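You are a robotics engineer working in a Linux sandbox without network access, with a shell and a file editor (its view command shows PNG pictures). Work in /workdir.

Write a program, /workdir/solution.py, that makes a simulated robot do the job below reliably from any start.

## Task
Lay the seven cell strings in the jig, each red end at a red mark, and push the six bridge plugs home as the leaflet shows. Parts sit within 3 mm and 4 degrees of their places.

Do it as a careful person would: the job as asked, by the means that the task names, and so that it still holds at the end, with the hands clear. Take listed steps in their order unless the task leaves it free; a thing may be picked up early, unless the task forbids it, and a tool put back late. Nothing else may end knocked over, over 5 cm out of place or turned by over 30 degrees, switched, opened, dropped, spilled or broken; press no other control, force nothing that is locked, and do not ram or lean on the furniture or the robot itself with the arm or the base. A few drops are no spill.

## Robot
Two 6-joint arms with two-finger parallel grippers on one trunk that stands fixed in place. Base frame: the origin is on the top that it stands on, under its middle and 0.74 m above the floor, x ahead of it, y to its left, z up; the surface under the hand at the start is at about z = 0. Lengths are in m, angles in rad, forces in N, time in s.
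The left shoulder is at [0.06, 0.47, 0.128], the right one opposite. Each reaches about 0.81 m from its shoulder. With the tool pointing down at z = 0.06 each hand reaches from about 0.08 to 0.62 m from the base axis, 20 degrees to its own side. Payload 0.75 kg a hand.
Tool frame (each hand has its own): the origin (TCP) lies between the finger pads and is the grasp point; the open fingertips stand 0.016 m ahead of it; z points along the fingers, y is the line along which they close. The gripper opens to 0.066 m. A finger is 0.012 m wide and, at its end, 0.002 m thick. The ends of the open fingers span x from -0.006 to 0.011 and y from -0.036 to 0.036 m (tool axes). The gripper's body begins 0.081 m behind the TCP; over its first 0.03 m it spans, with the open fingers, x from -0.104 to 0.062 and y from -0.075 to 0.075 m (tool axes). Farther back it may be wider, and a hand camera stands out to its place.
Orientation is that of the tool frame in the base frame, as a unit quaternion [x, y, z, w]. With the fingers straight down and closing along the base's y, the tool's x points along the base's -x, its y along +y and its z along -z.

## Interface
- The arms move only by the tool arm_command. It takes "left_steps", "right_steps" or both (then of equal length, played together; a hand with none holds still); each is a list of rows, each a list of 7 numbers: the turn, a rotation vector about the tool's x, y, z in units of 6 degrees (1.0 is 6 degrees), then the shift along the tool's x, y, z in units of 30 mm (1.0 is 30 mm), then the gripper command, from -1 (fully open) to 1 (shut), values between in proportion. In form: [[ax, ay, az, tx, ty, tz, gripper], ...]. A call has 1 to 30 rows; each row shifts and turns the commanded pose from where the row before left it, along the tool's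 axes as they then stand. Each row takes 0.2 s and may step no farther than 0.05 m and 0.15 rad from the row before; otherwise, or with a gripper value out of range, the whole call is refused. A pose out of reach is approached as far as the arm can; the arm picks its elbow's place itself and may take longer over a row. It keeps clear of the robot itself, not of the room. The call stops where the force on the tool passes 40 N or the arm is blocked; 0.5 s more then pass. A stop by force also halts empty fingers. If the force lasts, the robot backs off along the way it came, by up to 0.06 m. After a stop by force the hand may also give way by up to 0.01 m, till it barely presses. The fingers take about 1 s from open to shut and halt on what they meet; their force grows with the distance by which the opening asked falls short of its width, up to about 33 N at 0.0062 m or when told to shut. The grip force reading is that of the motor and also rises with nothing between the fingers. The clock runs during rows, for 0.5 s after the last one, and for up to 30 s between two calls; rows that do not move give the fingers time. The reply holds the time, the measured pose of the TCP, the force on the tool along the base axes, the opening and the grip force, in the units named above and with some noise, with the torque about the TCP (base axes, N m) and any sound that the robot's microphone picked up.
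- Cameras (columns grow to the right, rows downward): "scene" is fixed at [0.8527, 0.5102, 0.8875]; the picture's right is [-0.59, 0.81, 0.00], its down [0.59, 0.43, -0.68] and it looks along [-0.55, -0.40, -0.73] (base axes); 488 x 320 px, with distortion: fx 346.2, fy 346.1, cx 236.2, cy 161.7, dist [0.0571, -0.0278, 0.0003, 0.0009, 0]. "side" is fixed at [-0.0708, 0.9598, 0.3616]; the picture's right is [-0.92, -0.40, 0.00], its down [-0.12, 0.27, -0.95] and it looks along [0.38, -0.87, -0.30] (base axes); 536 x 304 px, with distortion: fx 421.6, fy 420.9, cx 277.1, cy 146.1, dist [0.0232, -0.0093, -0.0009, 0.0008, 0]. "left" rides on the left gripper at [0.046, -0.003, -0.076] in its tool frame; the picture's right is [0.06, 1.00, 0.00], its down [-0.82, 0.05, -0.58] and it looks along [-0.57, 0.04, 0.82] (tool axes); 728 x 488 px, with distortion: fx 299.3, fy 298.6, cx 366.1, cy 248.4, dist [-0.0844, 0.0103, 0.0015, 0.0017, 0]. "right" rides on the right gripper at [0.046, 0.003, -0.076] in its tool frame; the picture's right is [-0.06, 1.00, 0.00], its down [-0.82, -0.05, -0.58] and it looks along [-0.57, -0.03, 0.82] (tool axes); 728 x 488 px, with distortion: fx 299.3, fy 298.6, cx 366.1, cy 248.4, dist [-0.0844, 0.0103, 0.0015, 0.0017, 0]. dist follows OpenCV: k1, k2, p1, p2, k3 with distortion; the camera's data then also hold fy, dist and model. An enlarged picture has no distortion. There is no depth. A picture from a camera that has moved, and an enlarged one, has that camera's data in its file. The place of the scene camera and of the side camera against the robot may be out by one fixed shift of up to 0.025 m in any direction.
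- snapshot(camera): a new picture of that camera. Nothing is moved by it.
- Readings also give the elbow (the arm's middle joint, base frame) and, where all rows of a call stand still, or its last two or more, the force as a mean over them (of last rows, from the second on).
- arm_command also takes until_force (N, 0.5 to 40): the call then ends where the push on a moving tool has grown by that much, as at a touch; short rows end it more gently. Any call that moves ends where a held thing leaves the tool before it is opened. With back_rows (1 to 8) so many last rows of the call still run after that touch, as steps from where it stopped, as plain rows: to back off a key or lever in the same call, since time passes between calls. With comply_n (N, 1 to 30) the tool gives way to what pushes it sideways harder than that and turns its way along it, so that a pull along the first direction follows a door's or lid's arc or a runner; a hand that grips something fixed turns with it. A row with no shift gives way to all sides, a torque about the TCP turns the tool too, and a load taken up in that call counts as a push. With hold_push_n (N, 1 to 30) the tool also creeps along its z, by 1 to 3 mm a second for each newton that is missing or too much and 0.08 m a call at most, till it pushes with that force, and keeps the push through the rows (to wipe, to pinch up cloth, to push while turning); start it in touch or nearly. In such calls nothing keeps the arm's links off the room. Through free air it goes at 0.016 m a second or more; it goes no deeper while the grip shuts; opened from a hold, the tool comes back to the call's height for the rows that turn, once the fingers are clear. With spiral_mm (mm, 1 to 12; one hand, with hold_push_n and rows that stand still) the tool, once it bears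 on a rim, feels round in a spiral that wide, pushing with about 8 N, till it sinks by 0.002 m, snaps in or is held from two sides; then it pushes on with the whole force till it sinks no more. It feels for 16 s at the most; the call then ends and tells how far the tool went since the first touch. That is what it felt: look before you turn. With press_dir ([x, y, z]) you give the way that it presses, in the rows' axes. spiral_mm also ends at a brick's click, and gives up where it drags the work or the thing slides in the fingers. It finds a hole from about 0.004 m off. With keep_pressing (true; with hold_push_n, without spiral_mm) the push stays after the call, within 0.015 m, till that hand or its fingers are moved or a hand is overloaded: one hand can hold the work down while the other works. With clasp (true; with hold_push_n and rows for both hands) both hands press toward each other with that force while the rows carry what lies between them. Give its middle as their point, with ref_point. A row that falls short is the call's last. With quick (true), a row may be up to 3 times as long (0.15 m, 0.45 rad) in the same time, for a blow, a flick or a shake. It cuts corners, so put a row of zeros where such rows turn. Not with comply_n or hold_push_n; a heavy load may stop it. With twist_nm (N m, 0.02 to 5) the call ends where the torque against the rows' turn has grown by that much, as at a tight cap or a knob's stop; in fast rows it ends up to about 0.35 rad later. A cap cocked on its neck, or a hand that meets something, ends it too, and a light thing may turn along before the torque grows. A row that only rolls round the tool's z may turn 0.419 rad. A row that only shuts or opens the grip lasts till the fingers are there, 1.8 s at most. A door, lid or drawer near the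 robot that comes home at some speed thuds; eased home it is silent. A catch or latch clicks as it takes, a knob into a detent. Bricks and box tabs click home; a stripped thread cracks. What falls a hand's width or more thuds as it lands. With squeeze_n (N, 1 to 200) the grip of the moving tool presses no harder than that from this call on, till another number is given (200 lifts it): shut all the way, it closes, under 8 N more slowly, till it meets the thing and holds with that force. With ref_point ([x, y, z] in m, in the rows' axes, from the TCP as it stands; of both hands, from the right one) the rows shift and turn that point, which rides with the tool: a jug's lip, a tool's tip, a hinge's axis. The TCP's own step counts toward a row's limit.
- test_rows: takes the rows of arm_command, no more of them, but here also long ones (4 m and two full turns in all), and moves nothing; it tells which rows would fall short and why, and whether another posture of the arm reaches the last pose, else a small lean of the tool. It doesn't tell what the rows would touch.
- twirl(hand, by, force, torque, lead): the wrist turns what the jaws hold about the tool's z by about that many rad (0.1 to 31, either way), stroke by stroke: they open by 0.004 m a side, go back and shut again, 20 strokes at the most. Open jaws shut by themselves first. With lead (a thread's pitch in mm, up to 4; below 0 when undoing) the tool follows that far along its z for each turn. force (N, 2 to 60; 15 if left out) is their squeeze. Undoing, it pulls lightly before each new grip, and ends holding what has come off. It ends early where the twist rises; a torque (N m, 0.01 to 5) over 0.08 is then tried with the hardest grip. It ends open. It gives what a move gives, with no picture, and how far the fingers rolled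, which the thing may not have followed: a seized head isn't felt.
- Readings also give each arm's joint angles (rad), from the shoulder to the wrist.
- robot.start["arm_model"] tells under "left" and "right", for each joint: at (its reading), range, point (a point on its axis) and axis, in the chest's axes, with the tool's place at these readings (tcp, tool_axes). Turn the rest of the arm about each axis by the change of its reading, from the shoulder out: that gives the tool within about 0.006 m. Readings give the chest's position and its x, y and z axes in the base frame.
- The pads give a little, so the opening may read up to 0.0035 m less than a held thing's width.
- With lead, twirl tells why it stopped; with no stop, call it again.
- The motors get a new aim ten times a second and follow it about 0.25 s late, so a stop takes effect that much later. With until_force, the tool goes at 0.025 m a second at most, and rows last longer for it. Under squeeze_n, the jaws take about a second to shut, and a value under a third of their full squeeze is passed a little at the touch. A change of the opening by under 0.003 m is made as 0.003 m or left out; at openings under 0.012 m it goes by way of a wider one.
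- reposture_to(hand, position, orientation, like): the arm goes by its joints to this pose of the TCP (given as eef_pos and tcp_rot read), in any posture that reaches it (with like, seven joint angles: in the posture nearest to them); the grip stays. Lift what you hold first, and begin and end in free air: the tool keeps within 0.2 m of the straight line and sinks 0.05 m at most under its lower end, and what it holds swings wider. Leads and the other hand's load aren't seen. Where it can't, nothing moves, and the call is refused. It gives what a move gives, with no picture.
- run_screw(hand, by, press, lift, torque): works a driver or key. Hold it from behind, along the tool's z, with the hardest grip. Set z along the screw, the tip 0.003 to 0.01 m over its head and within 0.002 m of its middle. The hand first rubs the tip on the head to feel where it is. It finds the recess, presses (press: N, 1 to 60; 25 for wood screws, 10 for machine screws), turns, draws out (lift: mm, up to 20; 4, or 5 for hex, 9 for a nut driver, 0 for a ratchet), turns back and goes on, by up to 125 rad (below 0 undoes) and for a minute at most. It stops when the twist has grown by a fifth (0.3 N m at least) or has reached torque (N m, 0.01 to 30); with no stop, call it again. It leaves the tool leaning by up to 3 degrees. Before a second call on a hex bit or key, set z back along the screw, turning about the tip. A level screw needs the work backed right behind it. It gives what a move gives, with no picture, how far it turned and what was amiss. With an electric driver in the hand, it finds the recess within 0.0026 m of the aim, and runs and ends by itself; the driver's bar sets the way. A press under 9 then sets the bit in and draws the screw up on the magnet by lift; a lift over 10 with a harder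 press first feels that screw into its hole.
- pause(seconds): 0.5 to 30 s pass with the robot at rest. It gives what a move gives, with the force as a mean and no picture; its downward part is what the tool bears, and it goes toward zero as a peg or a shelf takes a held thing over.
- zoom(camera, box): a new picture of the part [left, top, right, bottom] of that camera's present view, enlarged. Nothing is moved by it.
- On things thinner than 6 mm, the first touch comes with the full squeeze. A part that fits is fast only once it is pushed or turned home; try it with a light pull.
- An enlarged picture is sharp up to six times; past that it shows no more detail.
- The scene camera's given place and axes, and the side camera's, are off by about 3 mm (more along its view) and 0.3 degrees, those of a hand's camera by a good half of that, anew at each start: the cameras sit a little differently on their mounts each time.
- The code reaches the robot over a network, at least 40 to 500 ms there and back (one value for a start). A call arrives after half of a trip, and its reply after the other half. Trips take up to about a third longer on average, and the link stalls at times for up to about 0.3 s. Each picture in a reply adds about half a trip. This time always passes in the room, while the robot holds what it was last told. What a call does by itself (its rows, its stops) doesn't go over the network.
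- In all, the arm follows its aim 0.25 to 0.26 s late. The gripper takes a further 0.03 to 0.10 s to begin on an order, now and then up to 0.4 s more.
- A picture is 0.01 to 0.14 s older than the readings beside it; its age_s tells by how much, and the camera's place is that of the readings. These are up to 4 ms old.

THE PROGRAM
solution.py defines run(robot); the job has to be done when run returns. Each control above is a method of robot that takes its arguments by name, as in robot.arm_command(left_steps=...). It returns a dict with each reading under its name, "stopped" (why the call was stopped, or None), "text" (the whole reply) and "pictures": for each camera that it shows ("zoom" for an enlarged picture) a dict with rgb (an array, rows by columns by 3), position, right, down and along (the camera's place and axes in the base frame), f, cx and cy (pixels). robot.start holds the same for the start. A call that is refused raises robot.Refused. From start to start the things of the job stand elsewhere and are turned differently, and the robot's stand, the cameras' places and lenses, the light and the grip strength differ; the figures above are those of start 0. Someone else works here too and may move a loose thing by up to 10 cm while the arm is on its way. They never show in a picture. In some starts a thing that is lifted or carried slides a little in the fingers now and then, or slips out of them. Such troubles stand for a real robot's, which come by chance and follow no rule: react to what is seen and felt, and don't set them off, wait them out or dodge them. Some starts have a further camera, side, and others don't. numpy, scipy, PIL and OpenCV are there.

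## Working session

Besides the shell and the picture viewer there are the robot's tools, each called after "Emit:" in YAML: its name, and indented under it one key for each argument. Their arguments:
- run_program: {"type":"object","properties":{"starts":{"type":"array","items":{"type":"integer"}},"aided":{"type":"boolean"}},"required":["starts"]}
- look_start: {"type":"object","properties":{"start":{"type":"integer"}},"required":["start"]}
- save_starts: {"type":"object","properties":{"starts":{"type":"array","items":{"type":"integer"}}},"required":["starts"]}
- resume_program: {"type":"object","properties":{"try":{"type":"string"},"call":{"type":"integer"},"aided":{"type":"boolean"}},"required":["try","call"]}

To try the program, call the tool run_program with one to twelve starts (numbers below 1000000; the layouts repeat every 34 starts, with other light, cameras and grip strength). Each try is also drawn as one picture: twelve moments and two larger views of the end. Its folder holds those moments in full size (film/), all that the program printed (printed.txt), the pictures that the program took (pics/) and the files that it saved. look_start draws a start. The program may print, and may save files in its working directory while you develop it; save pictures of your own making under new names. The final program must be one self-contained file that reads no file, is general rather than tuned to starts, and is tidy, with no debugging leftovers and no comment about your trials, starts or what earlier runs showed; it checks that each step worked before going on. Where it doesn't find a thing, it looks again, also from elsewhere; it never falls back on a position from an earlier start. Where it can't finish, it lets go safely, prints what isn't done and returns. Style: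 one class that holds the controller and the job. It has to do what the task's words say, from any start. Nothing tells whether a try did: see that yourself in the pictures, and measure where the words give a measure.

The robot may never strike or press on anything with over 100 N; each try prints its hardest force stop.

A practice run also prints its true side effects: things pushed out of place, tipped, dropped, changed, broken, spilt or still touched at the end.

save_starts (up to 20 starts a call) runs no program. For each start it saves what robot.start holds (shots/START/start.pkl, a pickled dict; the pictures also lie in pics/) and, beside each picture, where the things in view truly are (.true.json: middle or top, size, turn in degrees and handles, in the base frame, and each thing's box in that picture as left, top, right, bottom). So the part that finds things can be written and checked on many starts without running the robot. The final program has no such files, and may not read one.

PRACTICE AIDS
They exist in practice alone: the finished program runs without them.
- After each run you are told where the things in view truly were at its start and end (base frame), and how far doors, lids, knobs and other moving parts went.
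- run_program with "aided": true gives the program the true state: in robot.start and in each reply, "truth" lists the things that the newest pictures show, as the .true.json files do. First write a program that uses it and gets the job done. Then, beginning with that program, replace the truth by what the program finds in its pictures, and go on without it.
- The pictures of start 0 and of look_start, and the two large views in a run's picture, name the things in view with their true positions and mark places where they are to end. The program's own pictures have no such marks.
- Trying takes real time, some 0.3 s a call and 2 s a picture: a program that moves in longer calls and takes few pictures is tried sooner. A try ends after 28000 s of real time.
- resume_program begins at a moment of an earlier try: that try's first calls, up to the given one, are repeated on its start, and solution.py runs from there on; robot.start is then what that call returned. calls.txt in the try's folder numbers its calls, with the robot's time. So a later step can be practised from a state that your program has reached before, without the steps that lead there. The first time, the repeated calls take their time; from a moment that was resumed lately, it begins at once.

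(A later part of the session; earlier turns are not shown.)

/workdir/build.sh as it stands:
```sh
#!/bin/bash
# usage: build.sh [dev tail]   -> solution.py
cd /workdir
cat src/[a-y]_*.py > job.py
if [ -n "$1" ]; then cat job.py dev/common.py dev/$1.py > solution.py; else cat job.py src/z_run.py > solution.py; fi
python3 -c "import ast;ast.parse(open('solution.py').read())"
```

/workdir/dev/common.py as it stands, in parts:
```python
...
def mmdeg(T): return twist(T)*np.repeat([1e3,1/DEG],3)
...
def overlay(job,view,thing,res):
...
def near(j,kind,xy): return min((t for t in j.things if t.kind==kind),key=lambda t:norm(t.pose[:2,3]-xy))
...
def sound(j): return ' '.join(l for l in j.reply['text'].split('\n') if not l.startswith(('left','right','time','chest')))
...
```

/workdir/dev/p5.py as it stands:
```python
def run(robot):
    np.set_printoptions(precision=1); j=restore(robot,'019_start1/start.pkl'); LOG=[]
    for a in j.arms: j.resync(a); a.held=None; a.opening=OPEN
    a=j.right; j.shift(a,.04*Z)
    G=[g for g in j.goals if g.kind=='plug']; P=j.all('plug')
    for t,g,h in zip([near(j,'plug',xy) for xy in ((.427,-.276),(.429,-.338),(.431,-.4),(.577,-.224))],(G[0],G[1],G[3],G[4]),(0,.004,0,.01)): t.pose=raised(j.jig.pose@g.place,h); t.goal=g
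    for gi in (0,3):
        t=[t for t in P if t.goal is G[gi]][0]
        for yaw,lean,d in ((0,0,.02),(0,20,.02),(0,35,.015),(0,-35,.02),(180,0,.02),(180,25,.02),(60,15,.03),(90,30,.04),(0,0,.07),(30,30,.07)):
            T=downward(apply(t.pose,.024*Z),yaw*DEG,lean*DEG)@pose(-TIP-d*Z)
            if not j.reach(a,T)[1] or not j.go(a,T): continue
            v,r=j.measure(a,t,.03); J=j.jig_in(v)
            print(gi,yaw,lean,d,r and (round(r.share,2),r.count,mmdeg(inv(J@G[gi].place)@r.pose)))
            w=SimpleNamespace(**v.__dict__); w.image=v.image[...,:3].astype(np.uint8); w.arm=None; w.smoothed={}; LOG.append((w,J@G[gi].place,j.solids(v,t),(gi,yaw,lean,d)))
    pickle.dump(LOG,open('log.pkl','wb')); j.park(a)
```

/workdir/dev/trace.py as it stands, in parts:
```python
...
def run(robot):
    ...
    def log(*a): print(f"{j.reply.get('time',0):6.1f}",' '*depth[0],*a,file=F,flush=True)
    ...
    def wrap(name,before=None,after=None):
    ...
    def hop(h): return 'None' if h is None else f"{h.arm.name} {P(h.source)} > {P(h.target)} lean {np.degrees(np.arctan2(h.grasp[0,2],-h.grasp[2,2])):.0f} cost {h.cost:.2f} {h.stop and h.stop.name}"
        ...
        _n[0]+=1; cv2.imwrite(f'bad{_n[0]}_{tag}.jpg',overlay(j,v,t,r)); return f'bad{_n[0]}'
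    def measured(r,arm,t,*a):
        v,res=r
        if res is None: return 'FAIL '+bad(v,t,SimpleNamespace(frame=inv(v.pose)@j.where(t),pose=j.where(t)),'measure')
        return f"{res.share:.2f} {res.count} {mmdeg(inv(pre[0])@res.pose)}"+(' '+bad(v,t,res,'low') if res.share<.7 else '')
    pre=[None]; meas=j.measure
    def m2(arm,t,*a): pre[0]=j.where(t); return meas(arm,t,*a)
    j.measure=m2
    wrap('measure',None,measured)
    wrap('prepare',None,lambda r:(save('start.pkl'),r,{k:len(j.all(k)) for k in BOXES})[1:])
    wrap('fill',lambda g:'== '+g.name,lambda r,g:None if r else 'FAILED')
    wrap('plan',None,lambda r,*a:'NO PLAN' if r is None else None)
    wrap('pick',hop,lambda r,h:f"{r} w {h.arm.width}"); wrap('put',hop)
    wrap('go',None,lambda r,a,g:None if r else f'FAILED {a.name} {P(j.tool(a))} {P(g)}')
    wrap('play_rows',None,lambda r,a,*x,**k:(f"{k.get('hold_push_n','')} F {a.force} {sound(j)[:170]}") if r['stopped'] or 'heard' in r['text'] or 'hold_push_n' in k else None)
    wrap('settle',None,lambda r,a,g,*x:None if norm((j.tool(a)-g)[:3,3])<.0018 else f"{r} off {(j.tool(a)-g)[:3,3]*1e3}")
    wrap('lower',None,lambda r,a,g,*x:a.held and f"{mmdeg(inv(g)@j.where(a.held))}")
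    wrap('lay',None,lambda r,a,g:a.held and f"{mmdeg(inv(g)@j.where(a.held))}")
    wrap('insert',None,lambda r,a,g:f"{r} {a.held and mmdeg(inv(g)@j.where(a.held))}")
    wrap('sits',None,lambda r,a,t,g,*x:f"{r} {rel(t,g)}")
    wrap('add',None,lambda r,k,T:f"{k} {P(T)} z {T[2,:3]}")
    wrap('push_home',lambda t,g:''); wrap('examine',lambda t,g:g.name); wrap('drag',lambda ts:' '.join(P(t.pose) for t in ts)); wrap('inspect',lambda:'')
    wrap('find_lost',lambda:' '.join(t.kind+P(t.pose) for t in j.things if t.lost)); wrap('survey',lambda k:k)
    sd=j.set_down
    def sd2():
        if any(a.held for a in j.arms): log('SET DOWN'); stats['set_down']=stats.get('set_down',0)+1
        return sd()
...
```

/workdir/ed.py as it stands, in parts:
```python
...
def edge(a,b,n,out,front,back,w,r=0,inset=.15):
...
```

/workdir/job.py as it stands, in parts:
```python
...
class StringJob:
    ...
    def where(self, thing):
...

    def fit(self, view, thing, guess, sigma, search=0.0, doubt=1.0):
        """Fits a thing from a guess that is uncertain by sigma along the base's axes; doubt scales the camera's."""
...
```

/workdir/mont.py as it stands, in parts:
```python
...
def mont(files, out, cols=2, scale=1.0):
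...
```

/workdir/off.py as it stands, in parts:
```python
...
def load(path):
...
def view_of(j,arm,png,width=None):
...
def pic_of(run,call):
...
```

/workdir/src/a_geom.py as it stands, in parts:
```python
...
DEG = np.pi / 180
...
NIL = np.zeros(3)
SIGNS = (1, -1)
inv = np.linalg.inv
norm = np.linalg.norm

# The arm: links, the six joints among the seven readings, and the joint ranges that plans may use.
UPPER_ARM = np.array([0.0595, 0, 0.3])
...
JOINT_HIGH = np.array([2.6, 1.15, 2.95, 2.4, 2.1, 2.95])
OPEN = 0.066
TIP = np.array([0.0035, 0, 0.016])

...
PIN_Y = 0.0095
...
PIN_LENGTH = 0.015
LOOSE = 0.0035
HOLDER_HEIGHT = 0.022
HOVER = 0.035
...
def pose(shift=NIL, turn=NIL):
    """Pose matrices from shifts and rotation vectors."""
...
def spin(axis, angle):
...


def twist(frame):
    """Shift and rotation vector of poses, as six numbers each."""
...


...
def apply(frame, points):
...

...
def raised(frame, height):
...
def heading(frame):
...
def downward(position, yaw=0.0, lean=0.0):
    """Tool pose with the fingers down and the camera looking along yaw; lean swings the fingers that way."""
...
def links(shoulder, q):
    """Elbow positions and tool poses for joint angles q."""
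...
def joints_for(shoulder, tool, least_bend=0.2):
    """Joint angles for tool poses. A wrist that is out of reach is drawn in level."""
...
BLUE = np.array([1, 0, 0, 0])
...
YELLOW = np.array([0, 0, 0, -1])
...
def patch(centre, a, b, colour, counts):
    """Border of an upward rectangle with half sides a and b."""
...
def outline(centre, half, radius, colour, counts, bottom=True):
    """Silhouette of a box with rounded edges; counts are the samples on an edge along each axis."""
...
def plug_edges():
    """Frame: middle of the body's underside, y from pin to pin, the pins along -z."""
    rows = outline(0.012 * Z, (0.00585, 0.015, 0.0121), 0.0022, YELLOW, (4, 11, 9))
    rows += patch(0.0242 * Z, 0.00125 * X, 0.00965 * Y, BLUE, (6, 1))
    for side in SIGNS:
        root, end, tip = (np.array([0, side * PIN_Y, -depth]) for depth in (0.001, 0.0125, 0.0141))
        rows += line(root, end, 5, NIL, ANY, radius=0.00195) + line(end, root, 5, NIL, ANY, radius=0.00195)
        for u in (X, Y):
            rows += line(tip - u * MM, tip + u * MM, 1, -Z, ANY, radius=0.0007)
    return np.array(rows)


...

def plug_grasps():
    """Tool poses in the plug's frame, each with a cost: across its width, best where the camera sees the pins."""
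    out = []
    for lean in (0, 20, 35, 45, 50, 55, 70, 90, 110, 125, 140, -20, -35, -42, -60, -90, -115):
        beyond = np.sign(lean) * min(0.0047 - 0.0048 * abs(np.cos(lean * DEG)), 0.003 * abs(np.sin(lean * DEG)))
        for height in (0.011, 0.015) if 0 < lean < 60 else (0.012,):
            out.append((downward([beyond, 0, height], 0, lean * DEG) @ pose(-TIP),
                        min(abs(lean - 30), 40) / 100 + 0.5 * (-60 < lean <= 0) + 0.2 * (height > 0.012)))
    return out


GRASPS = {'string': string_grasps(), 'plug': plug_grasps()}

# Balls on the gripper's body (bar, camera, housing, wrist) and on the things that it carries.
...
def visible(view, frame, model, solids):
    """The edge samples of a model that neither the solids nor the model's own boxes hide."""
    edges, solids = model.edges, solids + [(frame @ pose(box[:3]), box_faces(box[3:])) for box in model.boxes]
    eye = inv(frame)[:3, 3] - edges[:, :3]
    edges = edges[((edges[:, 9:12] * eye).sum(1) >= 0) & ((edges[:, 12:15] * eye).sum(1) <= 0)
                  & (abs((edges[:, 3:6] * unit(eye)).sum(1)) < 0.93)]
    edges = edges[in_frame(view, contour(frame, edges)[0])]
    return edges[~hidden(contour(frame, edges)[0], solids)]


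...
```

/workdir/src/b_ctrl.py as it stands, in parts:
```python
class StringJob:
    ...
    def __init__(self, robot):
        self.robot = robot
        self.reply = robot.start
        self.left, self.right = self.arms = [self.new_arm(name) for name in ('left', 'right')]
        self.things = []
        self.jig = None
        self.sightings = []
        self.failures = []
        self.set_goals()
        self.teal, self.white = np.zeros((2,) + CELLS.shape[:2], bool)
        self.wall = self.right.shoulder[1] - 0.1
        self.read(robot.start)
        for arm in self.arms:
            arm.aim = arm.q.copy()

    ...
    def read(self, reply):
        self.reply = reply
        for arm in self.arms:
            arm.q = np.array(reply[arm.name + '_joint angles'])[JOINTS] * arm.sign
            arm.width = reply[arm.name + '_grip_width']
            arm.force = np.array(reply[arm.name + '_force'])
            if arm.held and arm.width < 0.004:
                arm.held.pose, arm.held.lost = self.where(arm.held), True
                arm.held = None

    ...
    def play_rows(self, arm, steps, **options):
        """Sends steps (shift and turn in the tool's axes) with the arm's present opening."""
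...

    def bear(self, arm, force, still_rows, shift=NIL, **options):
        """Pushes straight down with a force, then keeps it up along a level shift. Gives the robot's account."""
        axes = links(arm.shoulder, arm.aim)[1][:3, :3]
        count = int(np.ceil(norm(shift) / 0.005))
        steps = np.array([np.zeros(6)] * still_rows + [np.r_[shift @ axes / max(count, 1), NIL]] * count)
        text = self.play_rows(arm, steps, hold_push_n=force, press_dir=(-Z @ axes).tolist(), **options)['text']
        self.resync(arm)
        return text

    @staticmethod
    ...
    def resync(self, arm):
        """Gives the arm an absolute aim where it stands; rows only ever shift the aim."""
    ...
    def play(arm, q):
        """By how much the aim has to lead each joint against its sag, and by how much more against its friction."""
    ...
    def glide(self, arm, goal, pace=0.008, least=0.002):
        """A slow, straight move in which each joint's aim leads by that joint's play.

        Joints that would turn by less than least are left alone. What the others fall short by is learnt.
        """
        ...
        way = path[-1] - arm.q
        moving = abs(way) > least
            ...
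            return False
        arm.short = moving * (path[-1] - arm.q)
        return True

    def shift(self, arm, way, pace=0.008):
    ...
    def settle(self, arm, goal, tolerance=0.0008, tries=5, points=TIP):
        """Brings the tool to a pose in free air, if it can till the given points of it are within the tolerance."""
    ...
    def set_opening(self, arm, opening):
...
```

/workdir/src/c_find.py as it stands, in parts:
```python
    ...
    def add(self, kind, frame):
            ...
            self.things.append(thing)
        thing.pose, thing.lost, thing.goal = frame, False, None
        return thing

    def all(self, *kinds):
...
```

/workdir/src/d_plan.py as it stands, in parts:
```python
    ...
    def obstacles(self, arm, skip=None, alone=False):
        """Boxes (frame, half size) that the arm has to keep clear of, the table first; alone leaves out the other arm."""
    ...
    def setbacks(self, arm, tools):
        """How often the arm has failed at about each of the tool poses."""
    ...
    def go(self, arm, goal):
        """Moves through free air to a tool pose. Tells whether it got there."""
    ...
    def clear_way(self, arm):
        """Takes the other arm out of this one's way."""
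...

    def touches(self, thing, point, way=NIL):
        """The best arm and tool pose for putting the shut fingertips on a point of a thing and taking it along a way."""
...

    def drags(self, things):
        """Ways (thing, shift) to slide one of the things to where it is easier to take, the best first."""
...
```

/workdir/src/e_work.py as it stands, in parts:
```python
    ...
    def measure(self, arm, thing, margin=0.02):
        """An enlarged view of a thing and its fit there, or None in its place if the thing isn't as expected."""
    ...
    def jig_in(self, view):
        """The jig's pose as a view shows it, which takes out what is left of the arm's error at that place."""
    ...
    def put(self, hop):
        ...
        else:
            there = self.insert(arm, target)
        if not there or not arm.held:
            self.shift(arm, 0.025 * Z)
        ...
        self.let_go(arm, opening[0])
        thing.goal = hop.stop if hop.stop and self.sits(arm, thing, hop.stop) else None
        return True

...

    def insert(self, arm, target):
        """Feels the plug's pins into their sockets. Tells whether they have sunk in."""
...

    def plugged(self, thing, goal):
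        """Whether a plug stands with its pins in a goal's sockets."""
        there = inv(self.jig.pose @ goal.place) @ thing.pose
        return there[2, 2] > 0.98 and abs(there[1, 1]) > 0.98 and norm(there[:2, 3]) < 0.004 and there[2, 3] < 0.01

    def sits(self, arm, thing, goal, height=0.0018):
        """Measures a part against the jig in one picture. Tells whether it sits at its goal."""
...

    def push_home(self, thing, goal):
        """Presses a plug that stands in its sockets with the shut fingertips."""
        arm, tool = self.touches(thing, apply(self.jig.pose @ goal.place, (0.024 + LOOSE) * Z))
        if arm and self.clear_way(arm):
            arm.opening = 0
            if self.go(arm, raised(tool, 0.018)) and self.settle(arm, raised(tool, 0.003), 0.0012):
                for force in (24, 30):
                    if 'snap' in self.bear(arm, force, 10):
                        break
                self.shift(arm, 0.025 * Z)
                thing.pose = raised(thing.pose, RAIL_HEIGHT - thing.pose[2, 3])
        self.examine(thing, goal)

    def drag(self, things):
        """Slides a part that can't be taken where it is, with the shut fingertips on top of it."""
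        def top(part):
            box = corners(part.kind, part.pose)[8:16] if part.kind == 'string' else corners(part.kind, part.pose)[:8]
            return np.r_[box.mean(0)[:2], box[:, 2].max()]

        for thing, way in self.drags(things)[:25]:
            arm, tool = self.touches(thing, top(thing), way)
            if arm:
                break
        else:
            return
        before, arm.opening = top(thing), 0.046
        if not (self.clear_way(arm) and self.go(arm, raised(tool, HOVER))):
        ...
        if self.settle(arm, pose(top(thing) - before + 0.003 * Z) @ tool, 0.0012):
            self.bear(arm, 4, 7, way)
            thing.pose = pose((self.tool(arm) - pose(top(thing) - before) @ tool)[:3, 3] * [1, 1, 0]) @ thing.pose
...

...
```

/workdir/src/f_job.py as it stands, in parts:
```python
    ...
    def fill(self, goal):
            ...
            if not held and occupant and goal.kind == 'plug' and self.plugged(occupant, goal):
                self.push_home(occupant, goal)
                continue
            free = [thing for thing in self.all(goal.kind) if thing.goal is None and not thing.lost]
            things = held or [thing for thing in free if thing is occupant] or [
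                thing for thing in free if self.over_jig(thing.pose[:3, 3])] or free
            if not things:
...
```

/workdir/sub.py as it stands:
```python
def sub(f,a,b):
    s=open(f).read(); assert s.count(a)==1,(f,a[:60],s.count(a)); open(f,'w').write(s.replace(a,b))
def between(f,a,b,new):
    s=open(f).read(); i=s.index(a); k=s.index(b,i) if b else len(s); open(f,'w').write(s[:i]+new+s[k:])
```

View /workdir/v/m.png

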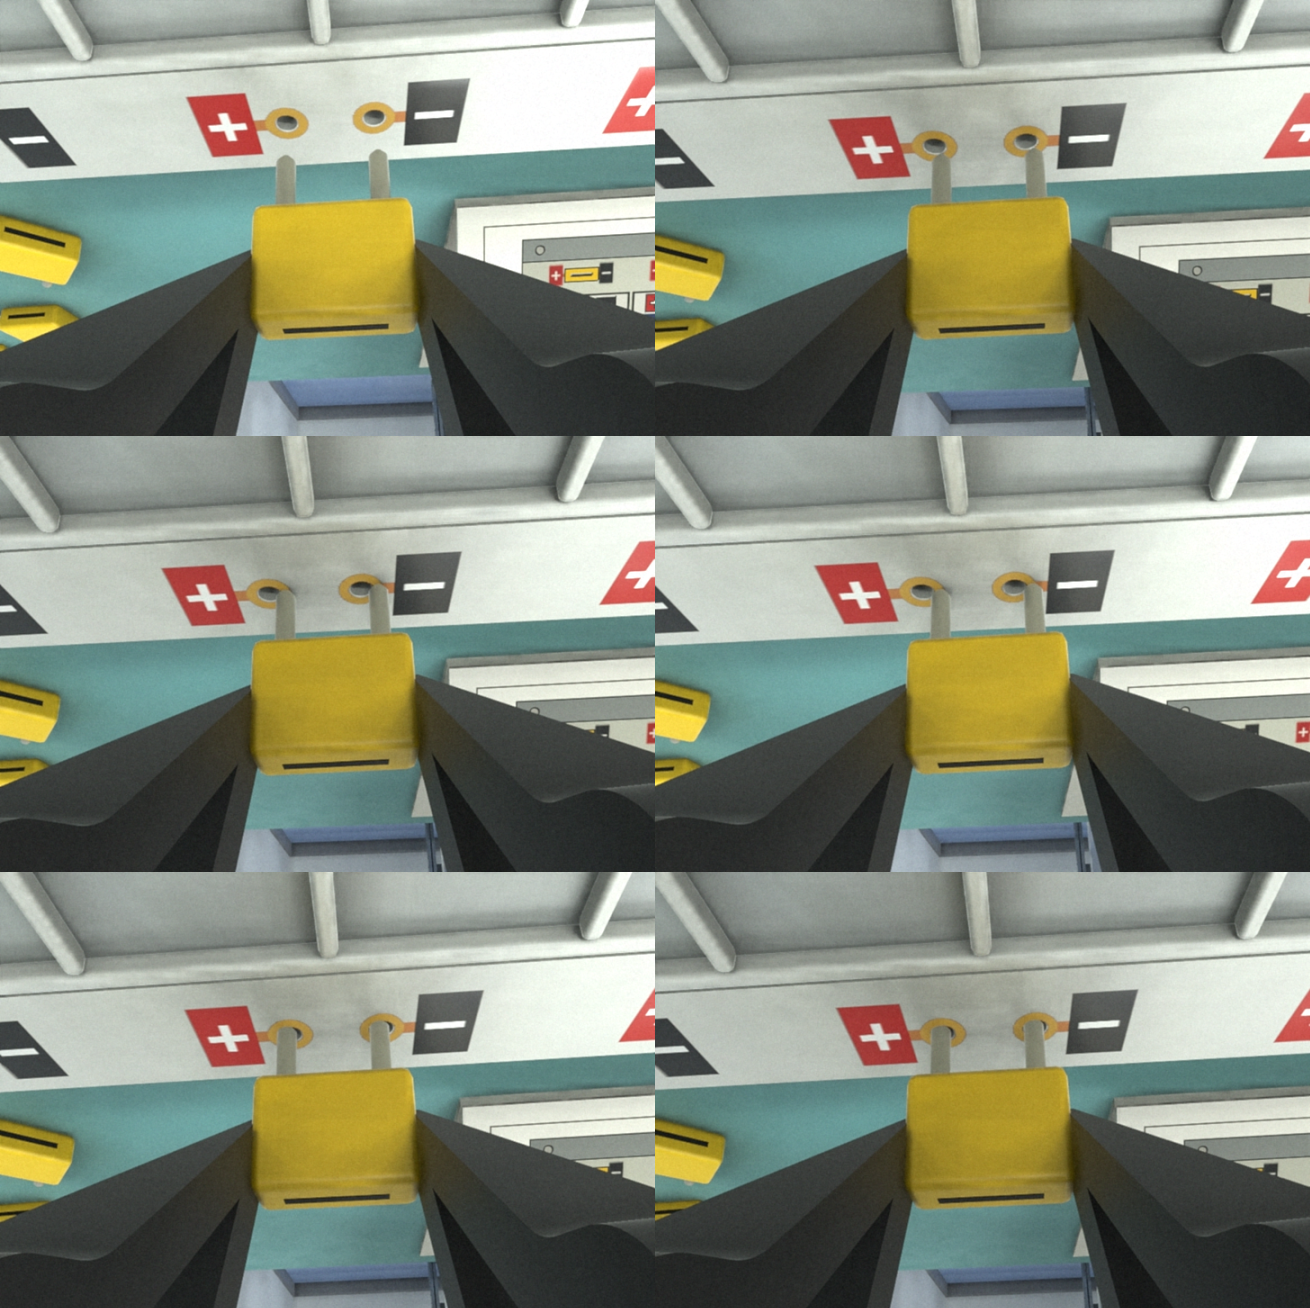

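```bash
cd /workdir && python3 - <<'E'
from sub import *
sub('src/a_geom.py',"""outline(0.012 * Z, (0.00585, 0.015, 0.0121), 0.0022, YELLOW, (4, 11, 9))
    rows += patch(0.0242 * Z, 0.00125 * X, 0.00965 * Y, BLUE, (6, 1))""","""outline(0.0119 * Z, (0.00583, 0.01476, 0.0118), 0.0018, YELLOW, (4, 11, 9))
    rows += patch(0.0239 * Z, 0.00097 * X, 0.00946 * Y, BLUE, (6, 1))""")
sub('src/a_geom.py',"< 0.93)]","< 0.97)]")
E
./build.sh trace; cat > t_pitch.py <<'E'
from off import *
np.set_printoptions(precision=1)
j=load('019_start1/start.pkl'); a=j.right
t=near(j,'plug',(.577,-.224)); a.held=t
ims=[]
for n in (113,122,124,130,132,135,137,139,141):
    v=view_of(j,a,f'runs/025_start1/pics/{n}_zoom.png',.0289)
    if n==113: a.held=None; r=j.fit(v,t,t.pose,np.repeat([.003,.05],3),.007); r=j.fit(v,t,r.pose,np.repeat([.003,.05],3)); print(n,r.share,r.pose[:3,2]); a.held=t; continue
    out=[]
    for lean in (45,50,55,60,65):
        g=[g for g,c in GRASPS['plug'] if abs(np.degrees(np.arctan2(g[0,2],-g[2,2]))-55)<1][0]
        piv=pose(TIP-.004*Z); a.grip=piv@spin(Y,(lean-55)*DEG)@inv(piv)@inv(g)
        r=j.fit(v,t,j.where(t),np.repeat([.003,.05],3),.007)
        for k in range(4): r=j.fit(v,t,r.pose,np.repeat([.003,.05],3))
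        G=inv(a.mount@r.frame); C=inv(r.information+1e-3*np.eye(6))
        out.append(f"{np.degrees(np.arctan2(G[0,2],-G[2,2])):.1f}({r.share:.2f},{r.count})")
    print(n,*out,'sd',np.sqrt(np.diag(C))*np.repeat([1e3,57],3),(a.mount@r.frame@pose(.012*Z))[:3,3]*1e3); ims.append(overlay(j,v,t,r))
from mont import mont
mont(ims[:2]+ims[4:6],'v/m.png',2,1)
E
python3 t_pitch.py
```

```text
113 0.0 [-1.  -0.1  0. ]
122 34.7(0.93,54) 34.7(0.93,54) 34.7(0.93,54) 53.1(0.84,42) 53.1(0.84,42) sd [0.4 0.1 0.1 0.5 1.  2. ] [ 2.1  0.4 19.7]
124 35.7(1.00,61) 35.7(1.00,61) 35.7(1.00,61) 35.7(1.00,61) 50.6(0.53,33) sd [0.4 0.1 0.1 0.4 0.8 1.3] [ 4.4 -0.1 12.8]
130 35.5(0.98,60) 35.5(0.98,60) 35.5(0.98,60) 35.6(0.98,60) 35.9(0.98,60) sd [0.2 0.  0.1 0.2 0.6 0.7] [ 4.6  0.1 13.3]
132 34.6(0.98,57) 34.6(0.98,57) 34.6(0.98,57) 34.9(0.98,57) 37.1(0.88,52) sd [0.2 0.  0.1 0.2 1.1 0.8] [ 4.4  0.1 13.6]
135 34.6(0.97,56) 34.6(0.97,56) 34.6(0.97,56) 34.6(0.97,56) 64.3(0.59,29) sd [ 2.8  0.1  0.6  0.3 13.1  2.2] [ 5.1 -0.2 11.9]
137 34.5(1.00,58) 34.5(1.00,58) 34.5(1.00,58) 34.5(1.00,58) 34.8(1.00,58) sd [0.2 0.  0.2 0.2 0.8 0.7] [ 4.6  0.1 13.3]
139 34.5(1.00,58) 34.5(1.00,58) 34.5(1.00,58) 34.5(1.00,58) 55.1(0.64,37) sd [0.5 0.1 0.1 0.4 1.  1.6] [ 4.7 -0.2 11.8]
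141 34.5(0.96,55) 34.6(0.96,55) 34.6(0.96,55) 34.6(0.98,55) 60.8(0.56,27) sd [1.1 0.1 0.5 0.3 8.6 2.1] [ 4.9 -0.4 11.8]
```

View /workdir/v/m.png

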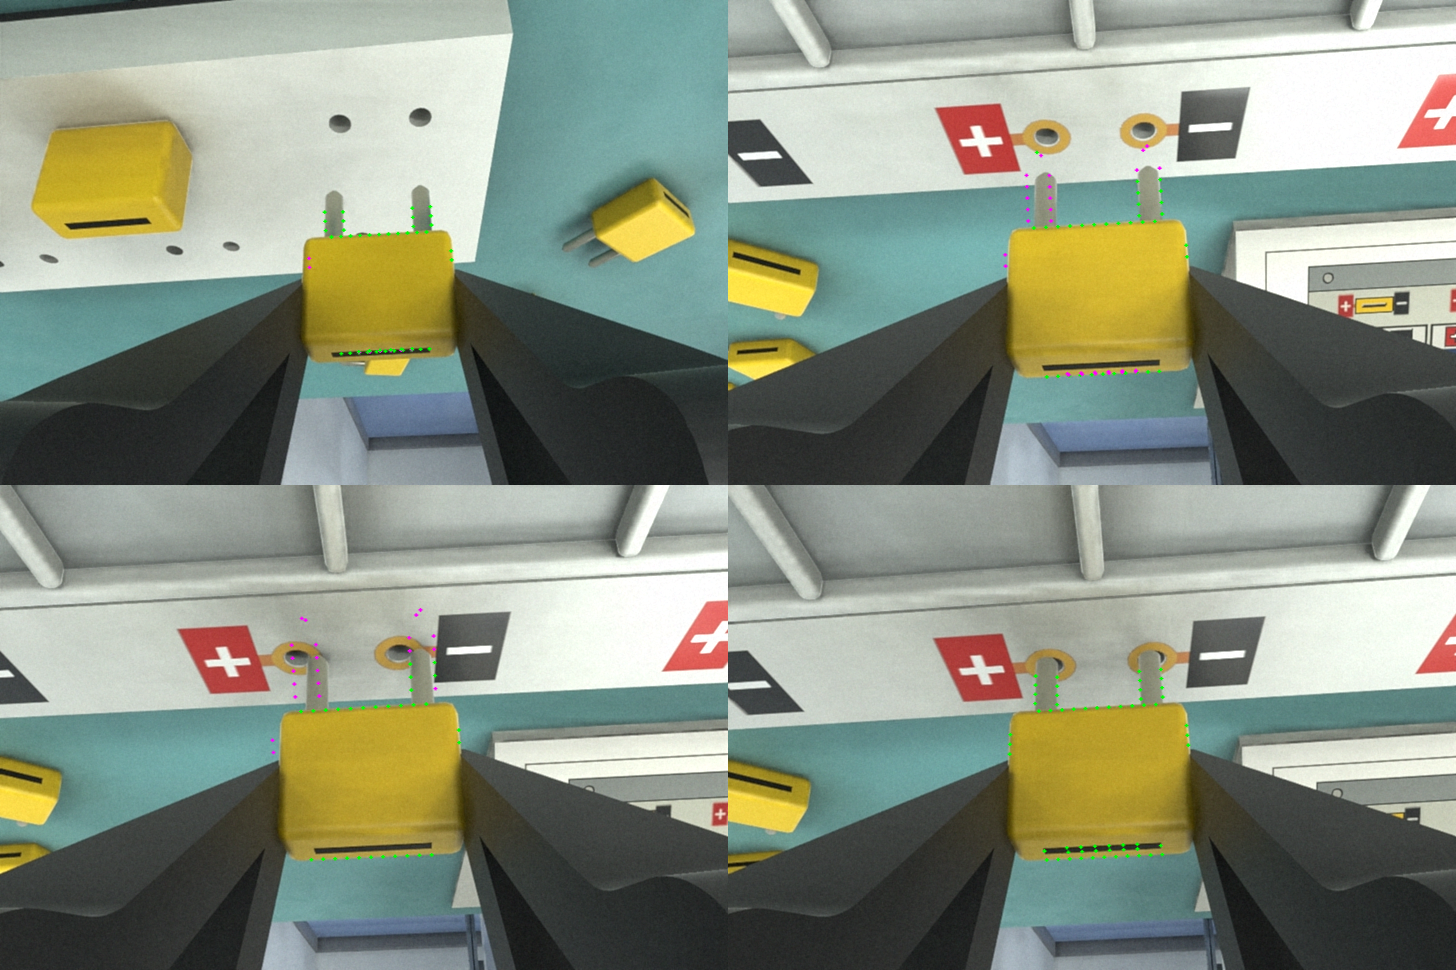

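```bash
cd /workdir && ls runs/025_start1/pics | grep png | sort -n | tail -16 | tr '\n' ' '; python3 - <<'E'
from off import *
print([pic_of('025_start1',c) for c in (264,270,272,278,280,282,287,292)])
E
```

```text
288_zoom.png 300_zoom.png 301_right.png 304_right.png 305_zoom.png 312_zoom.png 314_zoom.png 320_zoom.png 322_zoom.png 324_zoom.png 325_right.png 330_zoom.png 331_right.png 335_zoom.png 336_right.png 339_zoom.png ['runs/025_start1/pics/305_zoom.png', 'runs/025_start1/pics/312_zoom.png', 'runs/025_start1/pics/314_zoom.png', 'runs/025_start1/pics/320_zoom.png', 'runs/025_start1/pics/322_zoom.png', 'runs/025_start1/pics/324_zoom.png', 'runs/025_start1/pics/330_zoom.png', 'runs/025_start1/pics/335_zoom.png']
```

```bash
cd /workdir && sed -i 's/for n in (113,122,124,130,132,135,137,139,141)/for n in (312,314,320,322,324,330)/; s/for lean in (45,50,55,60,65)/for lean in (35,45,50,55,60,65,70,80)/' t_pitch.py && python3 - <<'E'
from sub import *
sub('t_pitch.py',"    out=[]\n","    out=[]; R=[]\n")
sub('t_pitch.py',"        G=inv(","        R.append(r); G=inv(")
sub('t_pitch.py',"    print(n,*out,","    r=max(R,key=lambda r:r.count-1.5*(r.seen-r.count)); C=inv(r.information+1e-3*np.eye(6))\n    print(n,*out,")
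sub('t_pitch.py',"ims[:2]+ims[4:6]","ims[:4]")
E
python3 t_pitch.py
```

```text
312 53.9(0.78,50) 53.9(0.78,50) 53.9(0.78,50) 53.9(0.78,50) 53.9(0.78,50) 53.9(0.78,50) 53.9(0.78,50) 75.6(0.69,33) sd [0.3 0.  0.1 0.3 0.8 1.2] [ 4.9 -0.1 14.6]
314 58.4(0.90,46) 58.4(0.90,46) 58.4(0.90,46) 58.4(0.90,46) 58.5(0.90,46) 58.5(0.90,46) 58.5(0.90,46) 65.6(0.86,44) sd [0.3 0.1 0.1 0.3 0.7 1.7] [ 4.3 -0.3 16.7]
320 57.6(0.90,46) 57.6(0.90,46) 57.6(0.90,46) 57.6(0.90,46) 63.1(0.84,43) 63.1(0.84,43) 63.2(0.84,43) 78.9(0.63,33) sd [0.3 0.1 0.1 0.3 0.9 1.4] [ 4.2 -0.4 16.7]
322 61.7(0.91,43) 61.7(0.85,40) 62.0(0.91,43) 61.6(0.85,40) 61.7(0.85,40) 62.1(0.85,40) 75.0(0.76,35) 66.9(0.87,40) sd [0.3 0.1 0.2 0.3 2.8 2.1] [ 4.2 -0.3 17.2]
324 52.4(0.85,51) 61.8(0.89,42) 62.0(0.89,42) 62.0(0.89,42) 62.3(0.89,42) 62.5(0.89,42) 62.7(0.89,42) 72.6(0.71,35) sd [0.3 0.  0.1 0.3 1.1 1.3] [ 4.8 -0.1 14.4]
330 42.4(0.97,58) 42.4(0.97,58) 42.4(0.97,58) 42.4(0.97,58) 60.4(0.93,39) 62.3(0.90,38) 62.4(0.88,37) 74.4(0.57,28) sd [0.2 0.1 0.1 0.3 1.  1. ] [ 3.9  0.  13.7]
```

View /workdir/v/m.png

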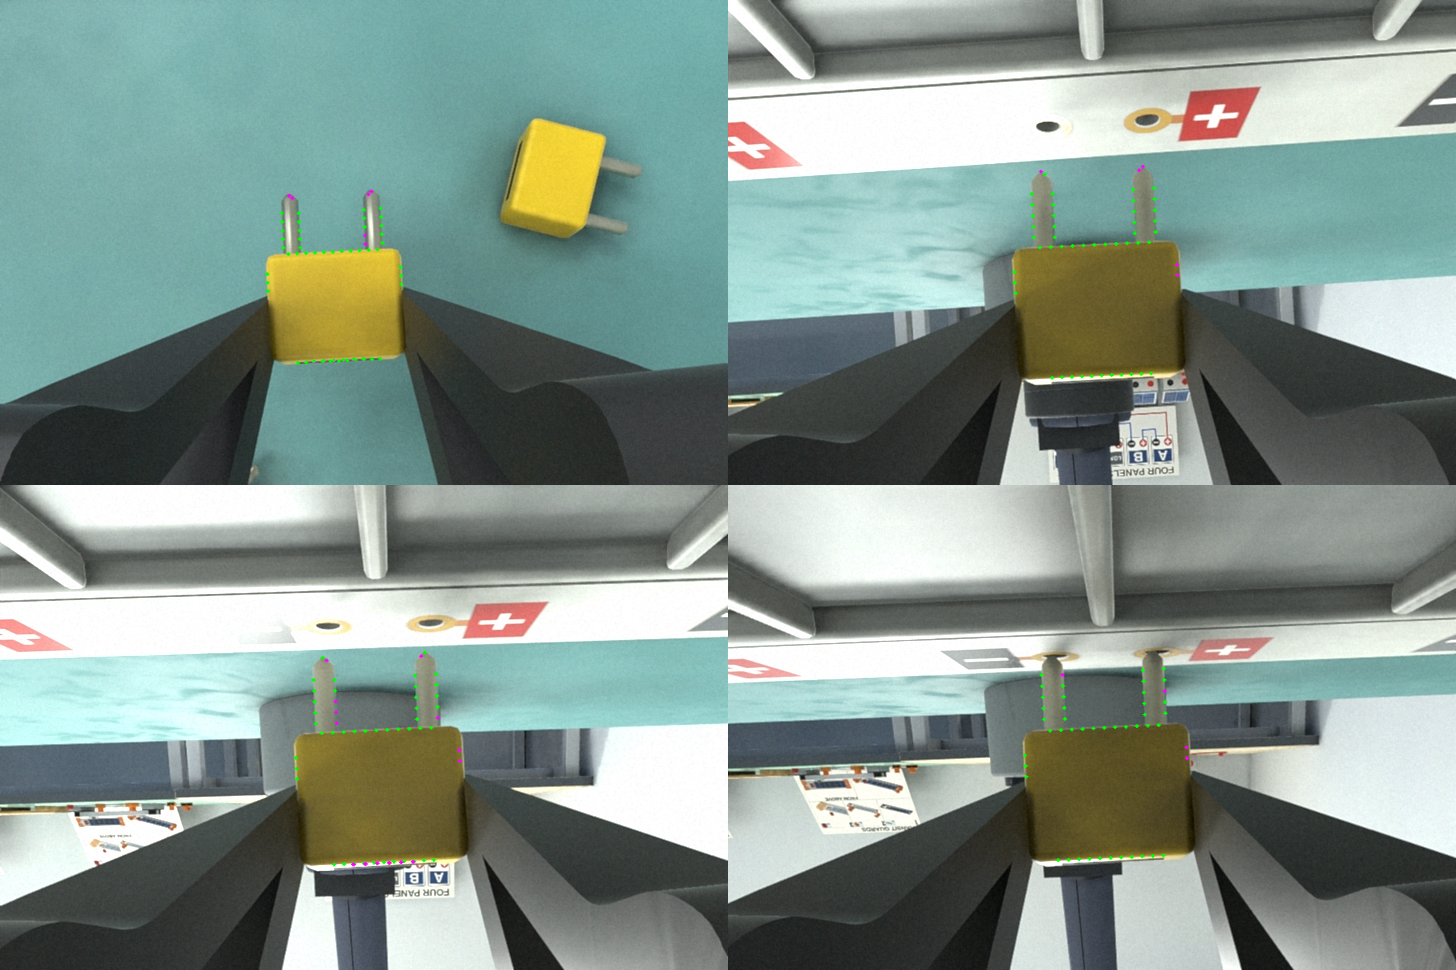

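```bash
cd /workdir && python3 - <<'E'
from sub import *
sub('src/a_geom.py',"LOOSE = 0.0035\n","PLUG_HEIGHT = 0.024\nLOOSE = 0.009\n")
sub('src/a_geom.py',"OPEN = 0.066\n","STIFFNESS = np.array([45, 250, 225, 10, 37, 10])\nOPEN = 0.066\n")
sub('src/a_geom.py',"# The arm: links, the six joints among the seven readings, and the joint ranges that plans may use.","# The arm: links, the six joints among the seven readings, the ranges that plans may use, and N m per rad.")
between('src/a_geom.py','def plug_grasps','GRASPS = ','''def plug_grasps():
    """Tool poses in the plug's frame, each with a cost: across its width, best where the camera sees its tilt well."""
    costs = {0: 0.15, 20: 0, 35: 0.15, 45: 0.7, 50: 1.6, -20: 0.8, -35: 0.3, -42: 0.2, -50: 0.2}
    costs.update({lean: 0.4 for lean in (70, 90, 110, 125, 140, -60, -90, -115)})
    out = []
    for lean, cost in costs.items():
        beyond = np.sign(lean) * min(0.0047 - 0.0048 * abs(np.cos(lean * DEG)), 0.003 * abs(np.sin(lean * DEG)))
        out += [(downward([beyond, 0, height], 0, lean * DEG) @ pose(-TIP), cost + 0.2 * (height > 0.012))
                for height in ((0.011, 0.015) if abs(lean) < 60 else (0.012,))]
    return out


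''')
sub('src/b_ctrl.py','''    def bear(self, arm, force, still_rows, shift=NIL, **options):
        """Pushes straight down with a force, then keeps it up along a level shift. Gives the robot's account."""
        axes = links(arm.shoulder, arm.aim)[1][:3, :3]
        count = int(np.ceil(norm(shift) / 0.005))
        steps = np.array([np.zeros(6)] * still_rows + [np.r_[shift @ axes / max(count, 1), NIL]] * count)
        text = self.play_rows(arm, steps, hold_push_n=force, press_dir=(-Z @ axes).tolist(), **options)['text']
        self.resync(arm)
        return text
''','''    def wipe(self, arm, force, shift):
        """Bears straight down with a light force and keeps it up along a level shift."""
        axes = links(arm.shoulder, arm.aim)[1][:3, :3]
        count = int(np.ceil(norm(shift) / 0.005))
        steps = np.array([np.zeros(6)] * 7 + [np.r_[shift @ axes / count, NIL]] * count)
        self.play_rows(arm, steps, hold_push_n=force, press_dir=(-Z @ axes).tolist())
        self.resync(arm)

    def press(self, arm, point, forces):
        """Pushes straight down with a point of the tool, force by force, till something snaps. Tells whether it did.

        Each joint's aim leads by the torque that the force asks of it, so that no side load comes of the push.
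        """
        start, lead, snaps = self.tool(arm), arm.aim - arm.q, self.snaps
        for force in forces:
            q = joints_for(arm.shoulder, raised(start, (apply(self.tool(arm), point) - apply(start, point))[2]))
            heights = links(arm.shoulder, q + 1e-6 * np.eye(7, 6, -1))[1][:, 2] @ np.r_[point, 1]
            torque, q = force * (heights[0] - heights[1:]) / 1e-6, q - arm.offset
            sag, friction = self.play(arm, q)
            share = np.tanh(abs(torque) / 0.5)
            aim = q + torque / STIFFNESS + (1 - share) * lead + share * (sag + np.sign(torque) * friction)
            frames = links(arm.shoulder, np.linspace(arm.aim, aim, 4)[[0, 1, 2, 3, 3]])[1]
            arm.aim = aim
            if self.play_rows(arm, twist(inv(frames[:-1]) @ frames[1:]))['stopped'] or self.snaps > snaps:
                break
        self.resync(arm)
        return self.snaps > snaps
''')
sub('src/b_ctrl.py',"        self.reply = reply\n        for arm","        self.reply = reply\n        self.snaps += 'snap' in reply['text']\n        for arm")
sub('src/b_ctrl.py',"        self.failures = []\n","        self.failures = []\n        self.snaps = 0\n")
sub('src/b_ctrl.py',"        arm.short = moving * (path[-1] - arm.q)\n","        arm.short = moving * (path[-1] - arm.q)\n")
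sub('src/c_find.py',"        thing.pose, thing.lost, thing.goal = frame, False, None\n","        thing.pose, thing.lost, thing.goal, thing.presses = frame, False, None, 0\n")
between('src/d_plan.py','    def touches(','    def drags(','''    def touches(self, thing, point, yaws, way=NIL):
        """The best arm, tool pose and point of the fingertips for touching a thing and taking it along a way.

        Fingers that lean touch with their lower edge.
        """
        options = []
        yaw, lean = np.array(list(product(yaws, np.array([0, 4, 8, 12, 18, 30, 45, -4, -8, -12, -18]) * DEG))).T
        contacts = TIP + np.outer(np.sign(lean), 0.0048 * X)
        tools = np.array([downward(point, a, b) for a, b in zip(yaw, lean)]) @ pose(-contacts)
        for arm in self.arms:
            boxes = self.obstacles(arm, thing, alone=True)
            room = np.min([self.room(arm, pose(k * way) @ tools, 0, boxes)[0] for k in (0, 0.5, 1)], 0)
            cost = 2 * abs(lean) + 0.4 * (lean != 0) + 0.2 * (1 - np.cos(yaw)) - 100 * room + 2 * norm(point - arm.shoulder)
            cost += 0.3 * self.setbacks(arm, tools)
            options += [(cost[k], arm, tools[k], contacts[k]) for k in np.flatnonzero(room > 0.002)]
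        return min(options, key=lambda option: option[0])[1:] if options else (None, None, None)

''')
f='src/e_work.py'
sub(f,'''            there = self.insert(arm, target)
''','''            there = self.insert(arm, inv(jig) @ raised(target, -LOOSE))
''')
sub(f,'''        thing.goal = hop.stop if hop.stop and self.sits(arm, thing, hop.stop) else None
''','''        if hop.stop and self.sits(arm, thing, hop.stop) and thing.kind == 'string':
            thing.goal = hop.stop
''')
between(f,'    def insert(','    def plugged(','''    def sight_pins(self, arm, place):
        """The held plug's pose when home at a place of the jig, and how far its pins' tips are from the holes."""
        view, result = self.measure(arm, arm.held, 0.02) if arm.held else (None, None)
        if result is None:
            return None, None
        home = self.jig_in(view) @ place
        return home, apply(result.pose, -PIN_LENGTH * Z) - home[:3, 3]

    def insert(self, arm, place):
        """Lowers the plug's pins onto their holes and steers them by sight till they sink in. Tells whether they did."""
        home = self.sight_pins(arm, place)[0]
        for _ in range(3):
            for _ in range(3):
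                tips = apply(arm.grip, np.outer(SIGNS, PIN_Y * Y) - PIN_LENGTH * Z)
                if home is None or not self.settle(arm, raised(home, PIN_LENGTH + 0.002) @ inv(arm.grip), 0.0006, 5, tips):
                    return False
                home, miss = self.sight_pins(arm, place)
                if home is None or norm(miss[:2]) < 0.001:
                    break
            lead = (LOOSE - 0.001) * Z
            for _ in range(6):
                if home is None or not self.glide(arm, pose(lead) @ home @ inv(arm.grip), 0.004):
                    return False
                home, miss = self.sight_pins(arm, place)
                if home is None or norm(miss[:2]) > 0.005:
                    break
                if miss[2] < -0.0028 and norm(miss[:2]) < 0.0015:
                    return True
                lead = lead - np.r_[0.8 * miss[:2], 0.0006]
            self.shift(arm, 0.008 * Z)
        return False

''')
sub(f,"        return there[2, 2] > 0.98 and abs(there[1, 1]) > 0.98 and norm(there[:2, 3]) < 0.004 and there[2, 3] < 0.01",
"        return there[2, 2] > 0.985 and abs(there[1, 1]) > 0.98 and norm(there[:2, 3]) < 0.003 and there[2, 3] < PIN_LENGTH")
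between(f,'    def push_home(','    def drag(','''    def push_home(self, thing, goal):
        """Presses a plug that stands in its sockets with two fingertips, and notes whether it has gone home."""
        top = apply(thing.pose, PLUG_HEIGHT * Z)
        arm, tool, contact = self.touches(thing, top, heading(self.jig.pose) + np.array([0, np.pi]))
        thing.presses += 1
        if arm is None:
            return
        self.failures.append((arm, tool))
        arm.opening = 0.046
        if not (self.clear_way(arm) and self.go(arm, raised(tool, 0.02))):
            return
        result = self.measure(arm, thing)[1]
        if result is None:
            thing.lost = True
            return
        tool = pose(apply(result.pose, PLUG_HEIGHT * Z) - top) @ tool
        self.set_opening(arm, 0.016)
        snapped = (self.settle(arm, raised(tool, 0.002), 0.0007, 6) and self.shift(arm, -0.003 * Z, 0.003)
                   and self.press(arm, contact, (3, 6, 9, 12, 15, 18, 21, 24, 27)))
        self.shift(arm, 0.024 * Z)
        self.set_opening(arm, 0.046)
        thing.pose = raised(result.pose, self.jig.pose[2, 3] - result.pose[2, 3]) if snapped else result.pose
        if self.sits(arm, thing, goal, 0.003 if snapped else 0.001) and (snapped or thing.presses > 2):
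            thing.goal = goal

''')
sub(f,"            arm, tool = self.touches(thing, top(thing), way)\n","            arm, tool, _ = self.touches(thing, top(thing), np.arange(0, 360, 30) * DEG, way)\n")
sub(f,"self.bear(arm, 4, 7, way)","self.wipe(arm, 4, way)")
f='src/f_job.py'
sub(f,'''                self.push_home(occupant, goal)
                continue
            free = [thing for thing in self.all(goal.kind) if thing.goal is None and not thing.lost]
''','''                self.push_home(occupant, goal)
                continue
            free = [thing for thing in self.all(goal.kind)
                    if thing.goal is None and not thing.lost and (thing is occupant or not thing.presses)]
''')
f='dev/trace.py'
sub(f,"""    wrap('insert',None,lambda r,a,g:f"{r} {a.held and mmdeg(inv(g)@j.where(a.held))}")""",
"""    wrap('insert',lambda a,g:'',lambda r,a,g:f"{r}")
    wrap('sight_pins',None,lambda r,a,g:None if r[0] is None else f"{r[1]*1e3} rot {mmdeg(inv(r[0])@j.where(a.held))[3:]} F {a.force}")
    PR=[None]; pr=j.press
    def pr2(a,point,forces):
        PR[0]=(j.tool(a),point,list(forces)); log('press',a.name,f'lean {np.degrees(np.arccos(-j.tool(a)[2,2])):.1f}')
        try: return pr(a,point,forces)
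        finally: PR[0]=None
    j.press=pr2
    def pressed(r,a,*x,**k):
        if PR[0]: T,p,fs=PR[0]; return f"f {fs.pop(0)} tip {(apply(j.tool(a),p)-apply(T,p))*1e3} rot {twist(j.tool(a)@inv(T))[3:]/DEG} F {a.force} {sound(j)[:60]}"
    wrap('play_rows',None,pressed)""")
sub(f,"if r['stopped'] or 'heard' in r['text'] or 'hold_push_n' in k else None)","if not PR[0] and (r['stopped'] or 'heard' in r['text'] or 'hold_push_n' in k) else None)")
sub(f,"""    def measured(r,arm,t,*a):
        v,res=r
""","""    def measured(r,arm,t,*a):
        v,res=r
        if res and res.share>.85 and norm(mmdeg(inv(pre[0])@res.pose))<1.2: return None
""")
E
./build.sh trace; python3 - <<'E'
import cv2,numpy as np
from mont import mont
ims=[]
for s in range(34):
    im=cv2.imread(f'/workdir/shots/{s}/pics/000_right.png')[60:330,100:628].copy(); cv2.putText(im,str(s),(5,25),0,1,(0,0,255),2); ims.append(im)
mont(ims,'/workdir/v/m.png',6,.55)
E
grep -n "snap" runs/025_start1/calls.txt | head -3; python3 -c "
import pickle;d=pickle.load(open('/workdir/shots/1/start.pkl','rb'));print(d['text'][:1500])"
```

```text
5:5 8.2 s snapshot
6:6 8.8 s snapshot
8:8 12.0 s snapshot
time: 0.0
left_eef_pos: [0.3391, 0.0969, 0.2129]
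left_tcp_rot: [0.004, 1.0, 0.009, -0.006]
left_force: [0.7, 0.5, -0.6]
left_ft_torque: [0.03, 0.04, -0.02]
left_grip_width: 0.0659
left_grip_force: 0.0
left_joint angles: [0.929, 0.403, 0.0, 1.061, 0.0, 1.7, 0.922]
left_elbow: [0.1631, 0.332, 0.3811]
right_eef_pos: [0.303, -0.1802, 0.2538]
right_tcp_rot: [-0.003, 1.0, -0.007, -0.006]
right_force: [-0.1, 0.1, -0.5]
right_ft_torque: [0.0, 0.05, -0.04]
right_grip_width: 0.0659
right_grip_force: 0.1
right_joint angles: [0.873, 0.082, 0.0, 1.384, 0.002, 1.695, 0.866]
right_elbow: [0.114, -0.406, 0.422]
chest position: [-0.0001, 0.0002, 0.128]
chest axes: [[1.0, -0.0002, 0.0], [0.0002, 1.0, 0.0], [0.0, 0.0, 1.0]]
```

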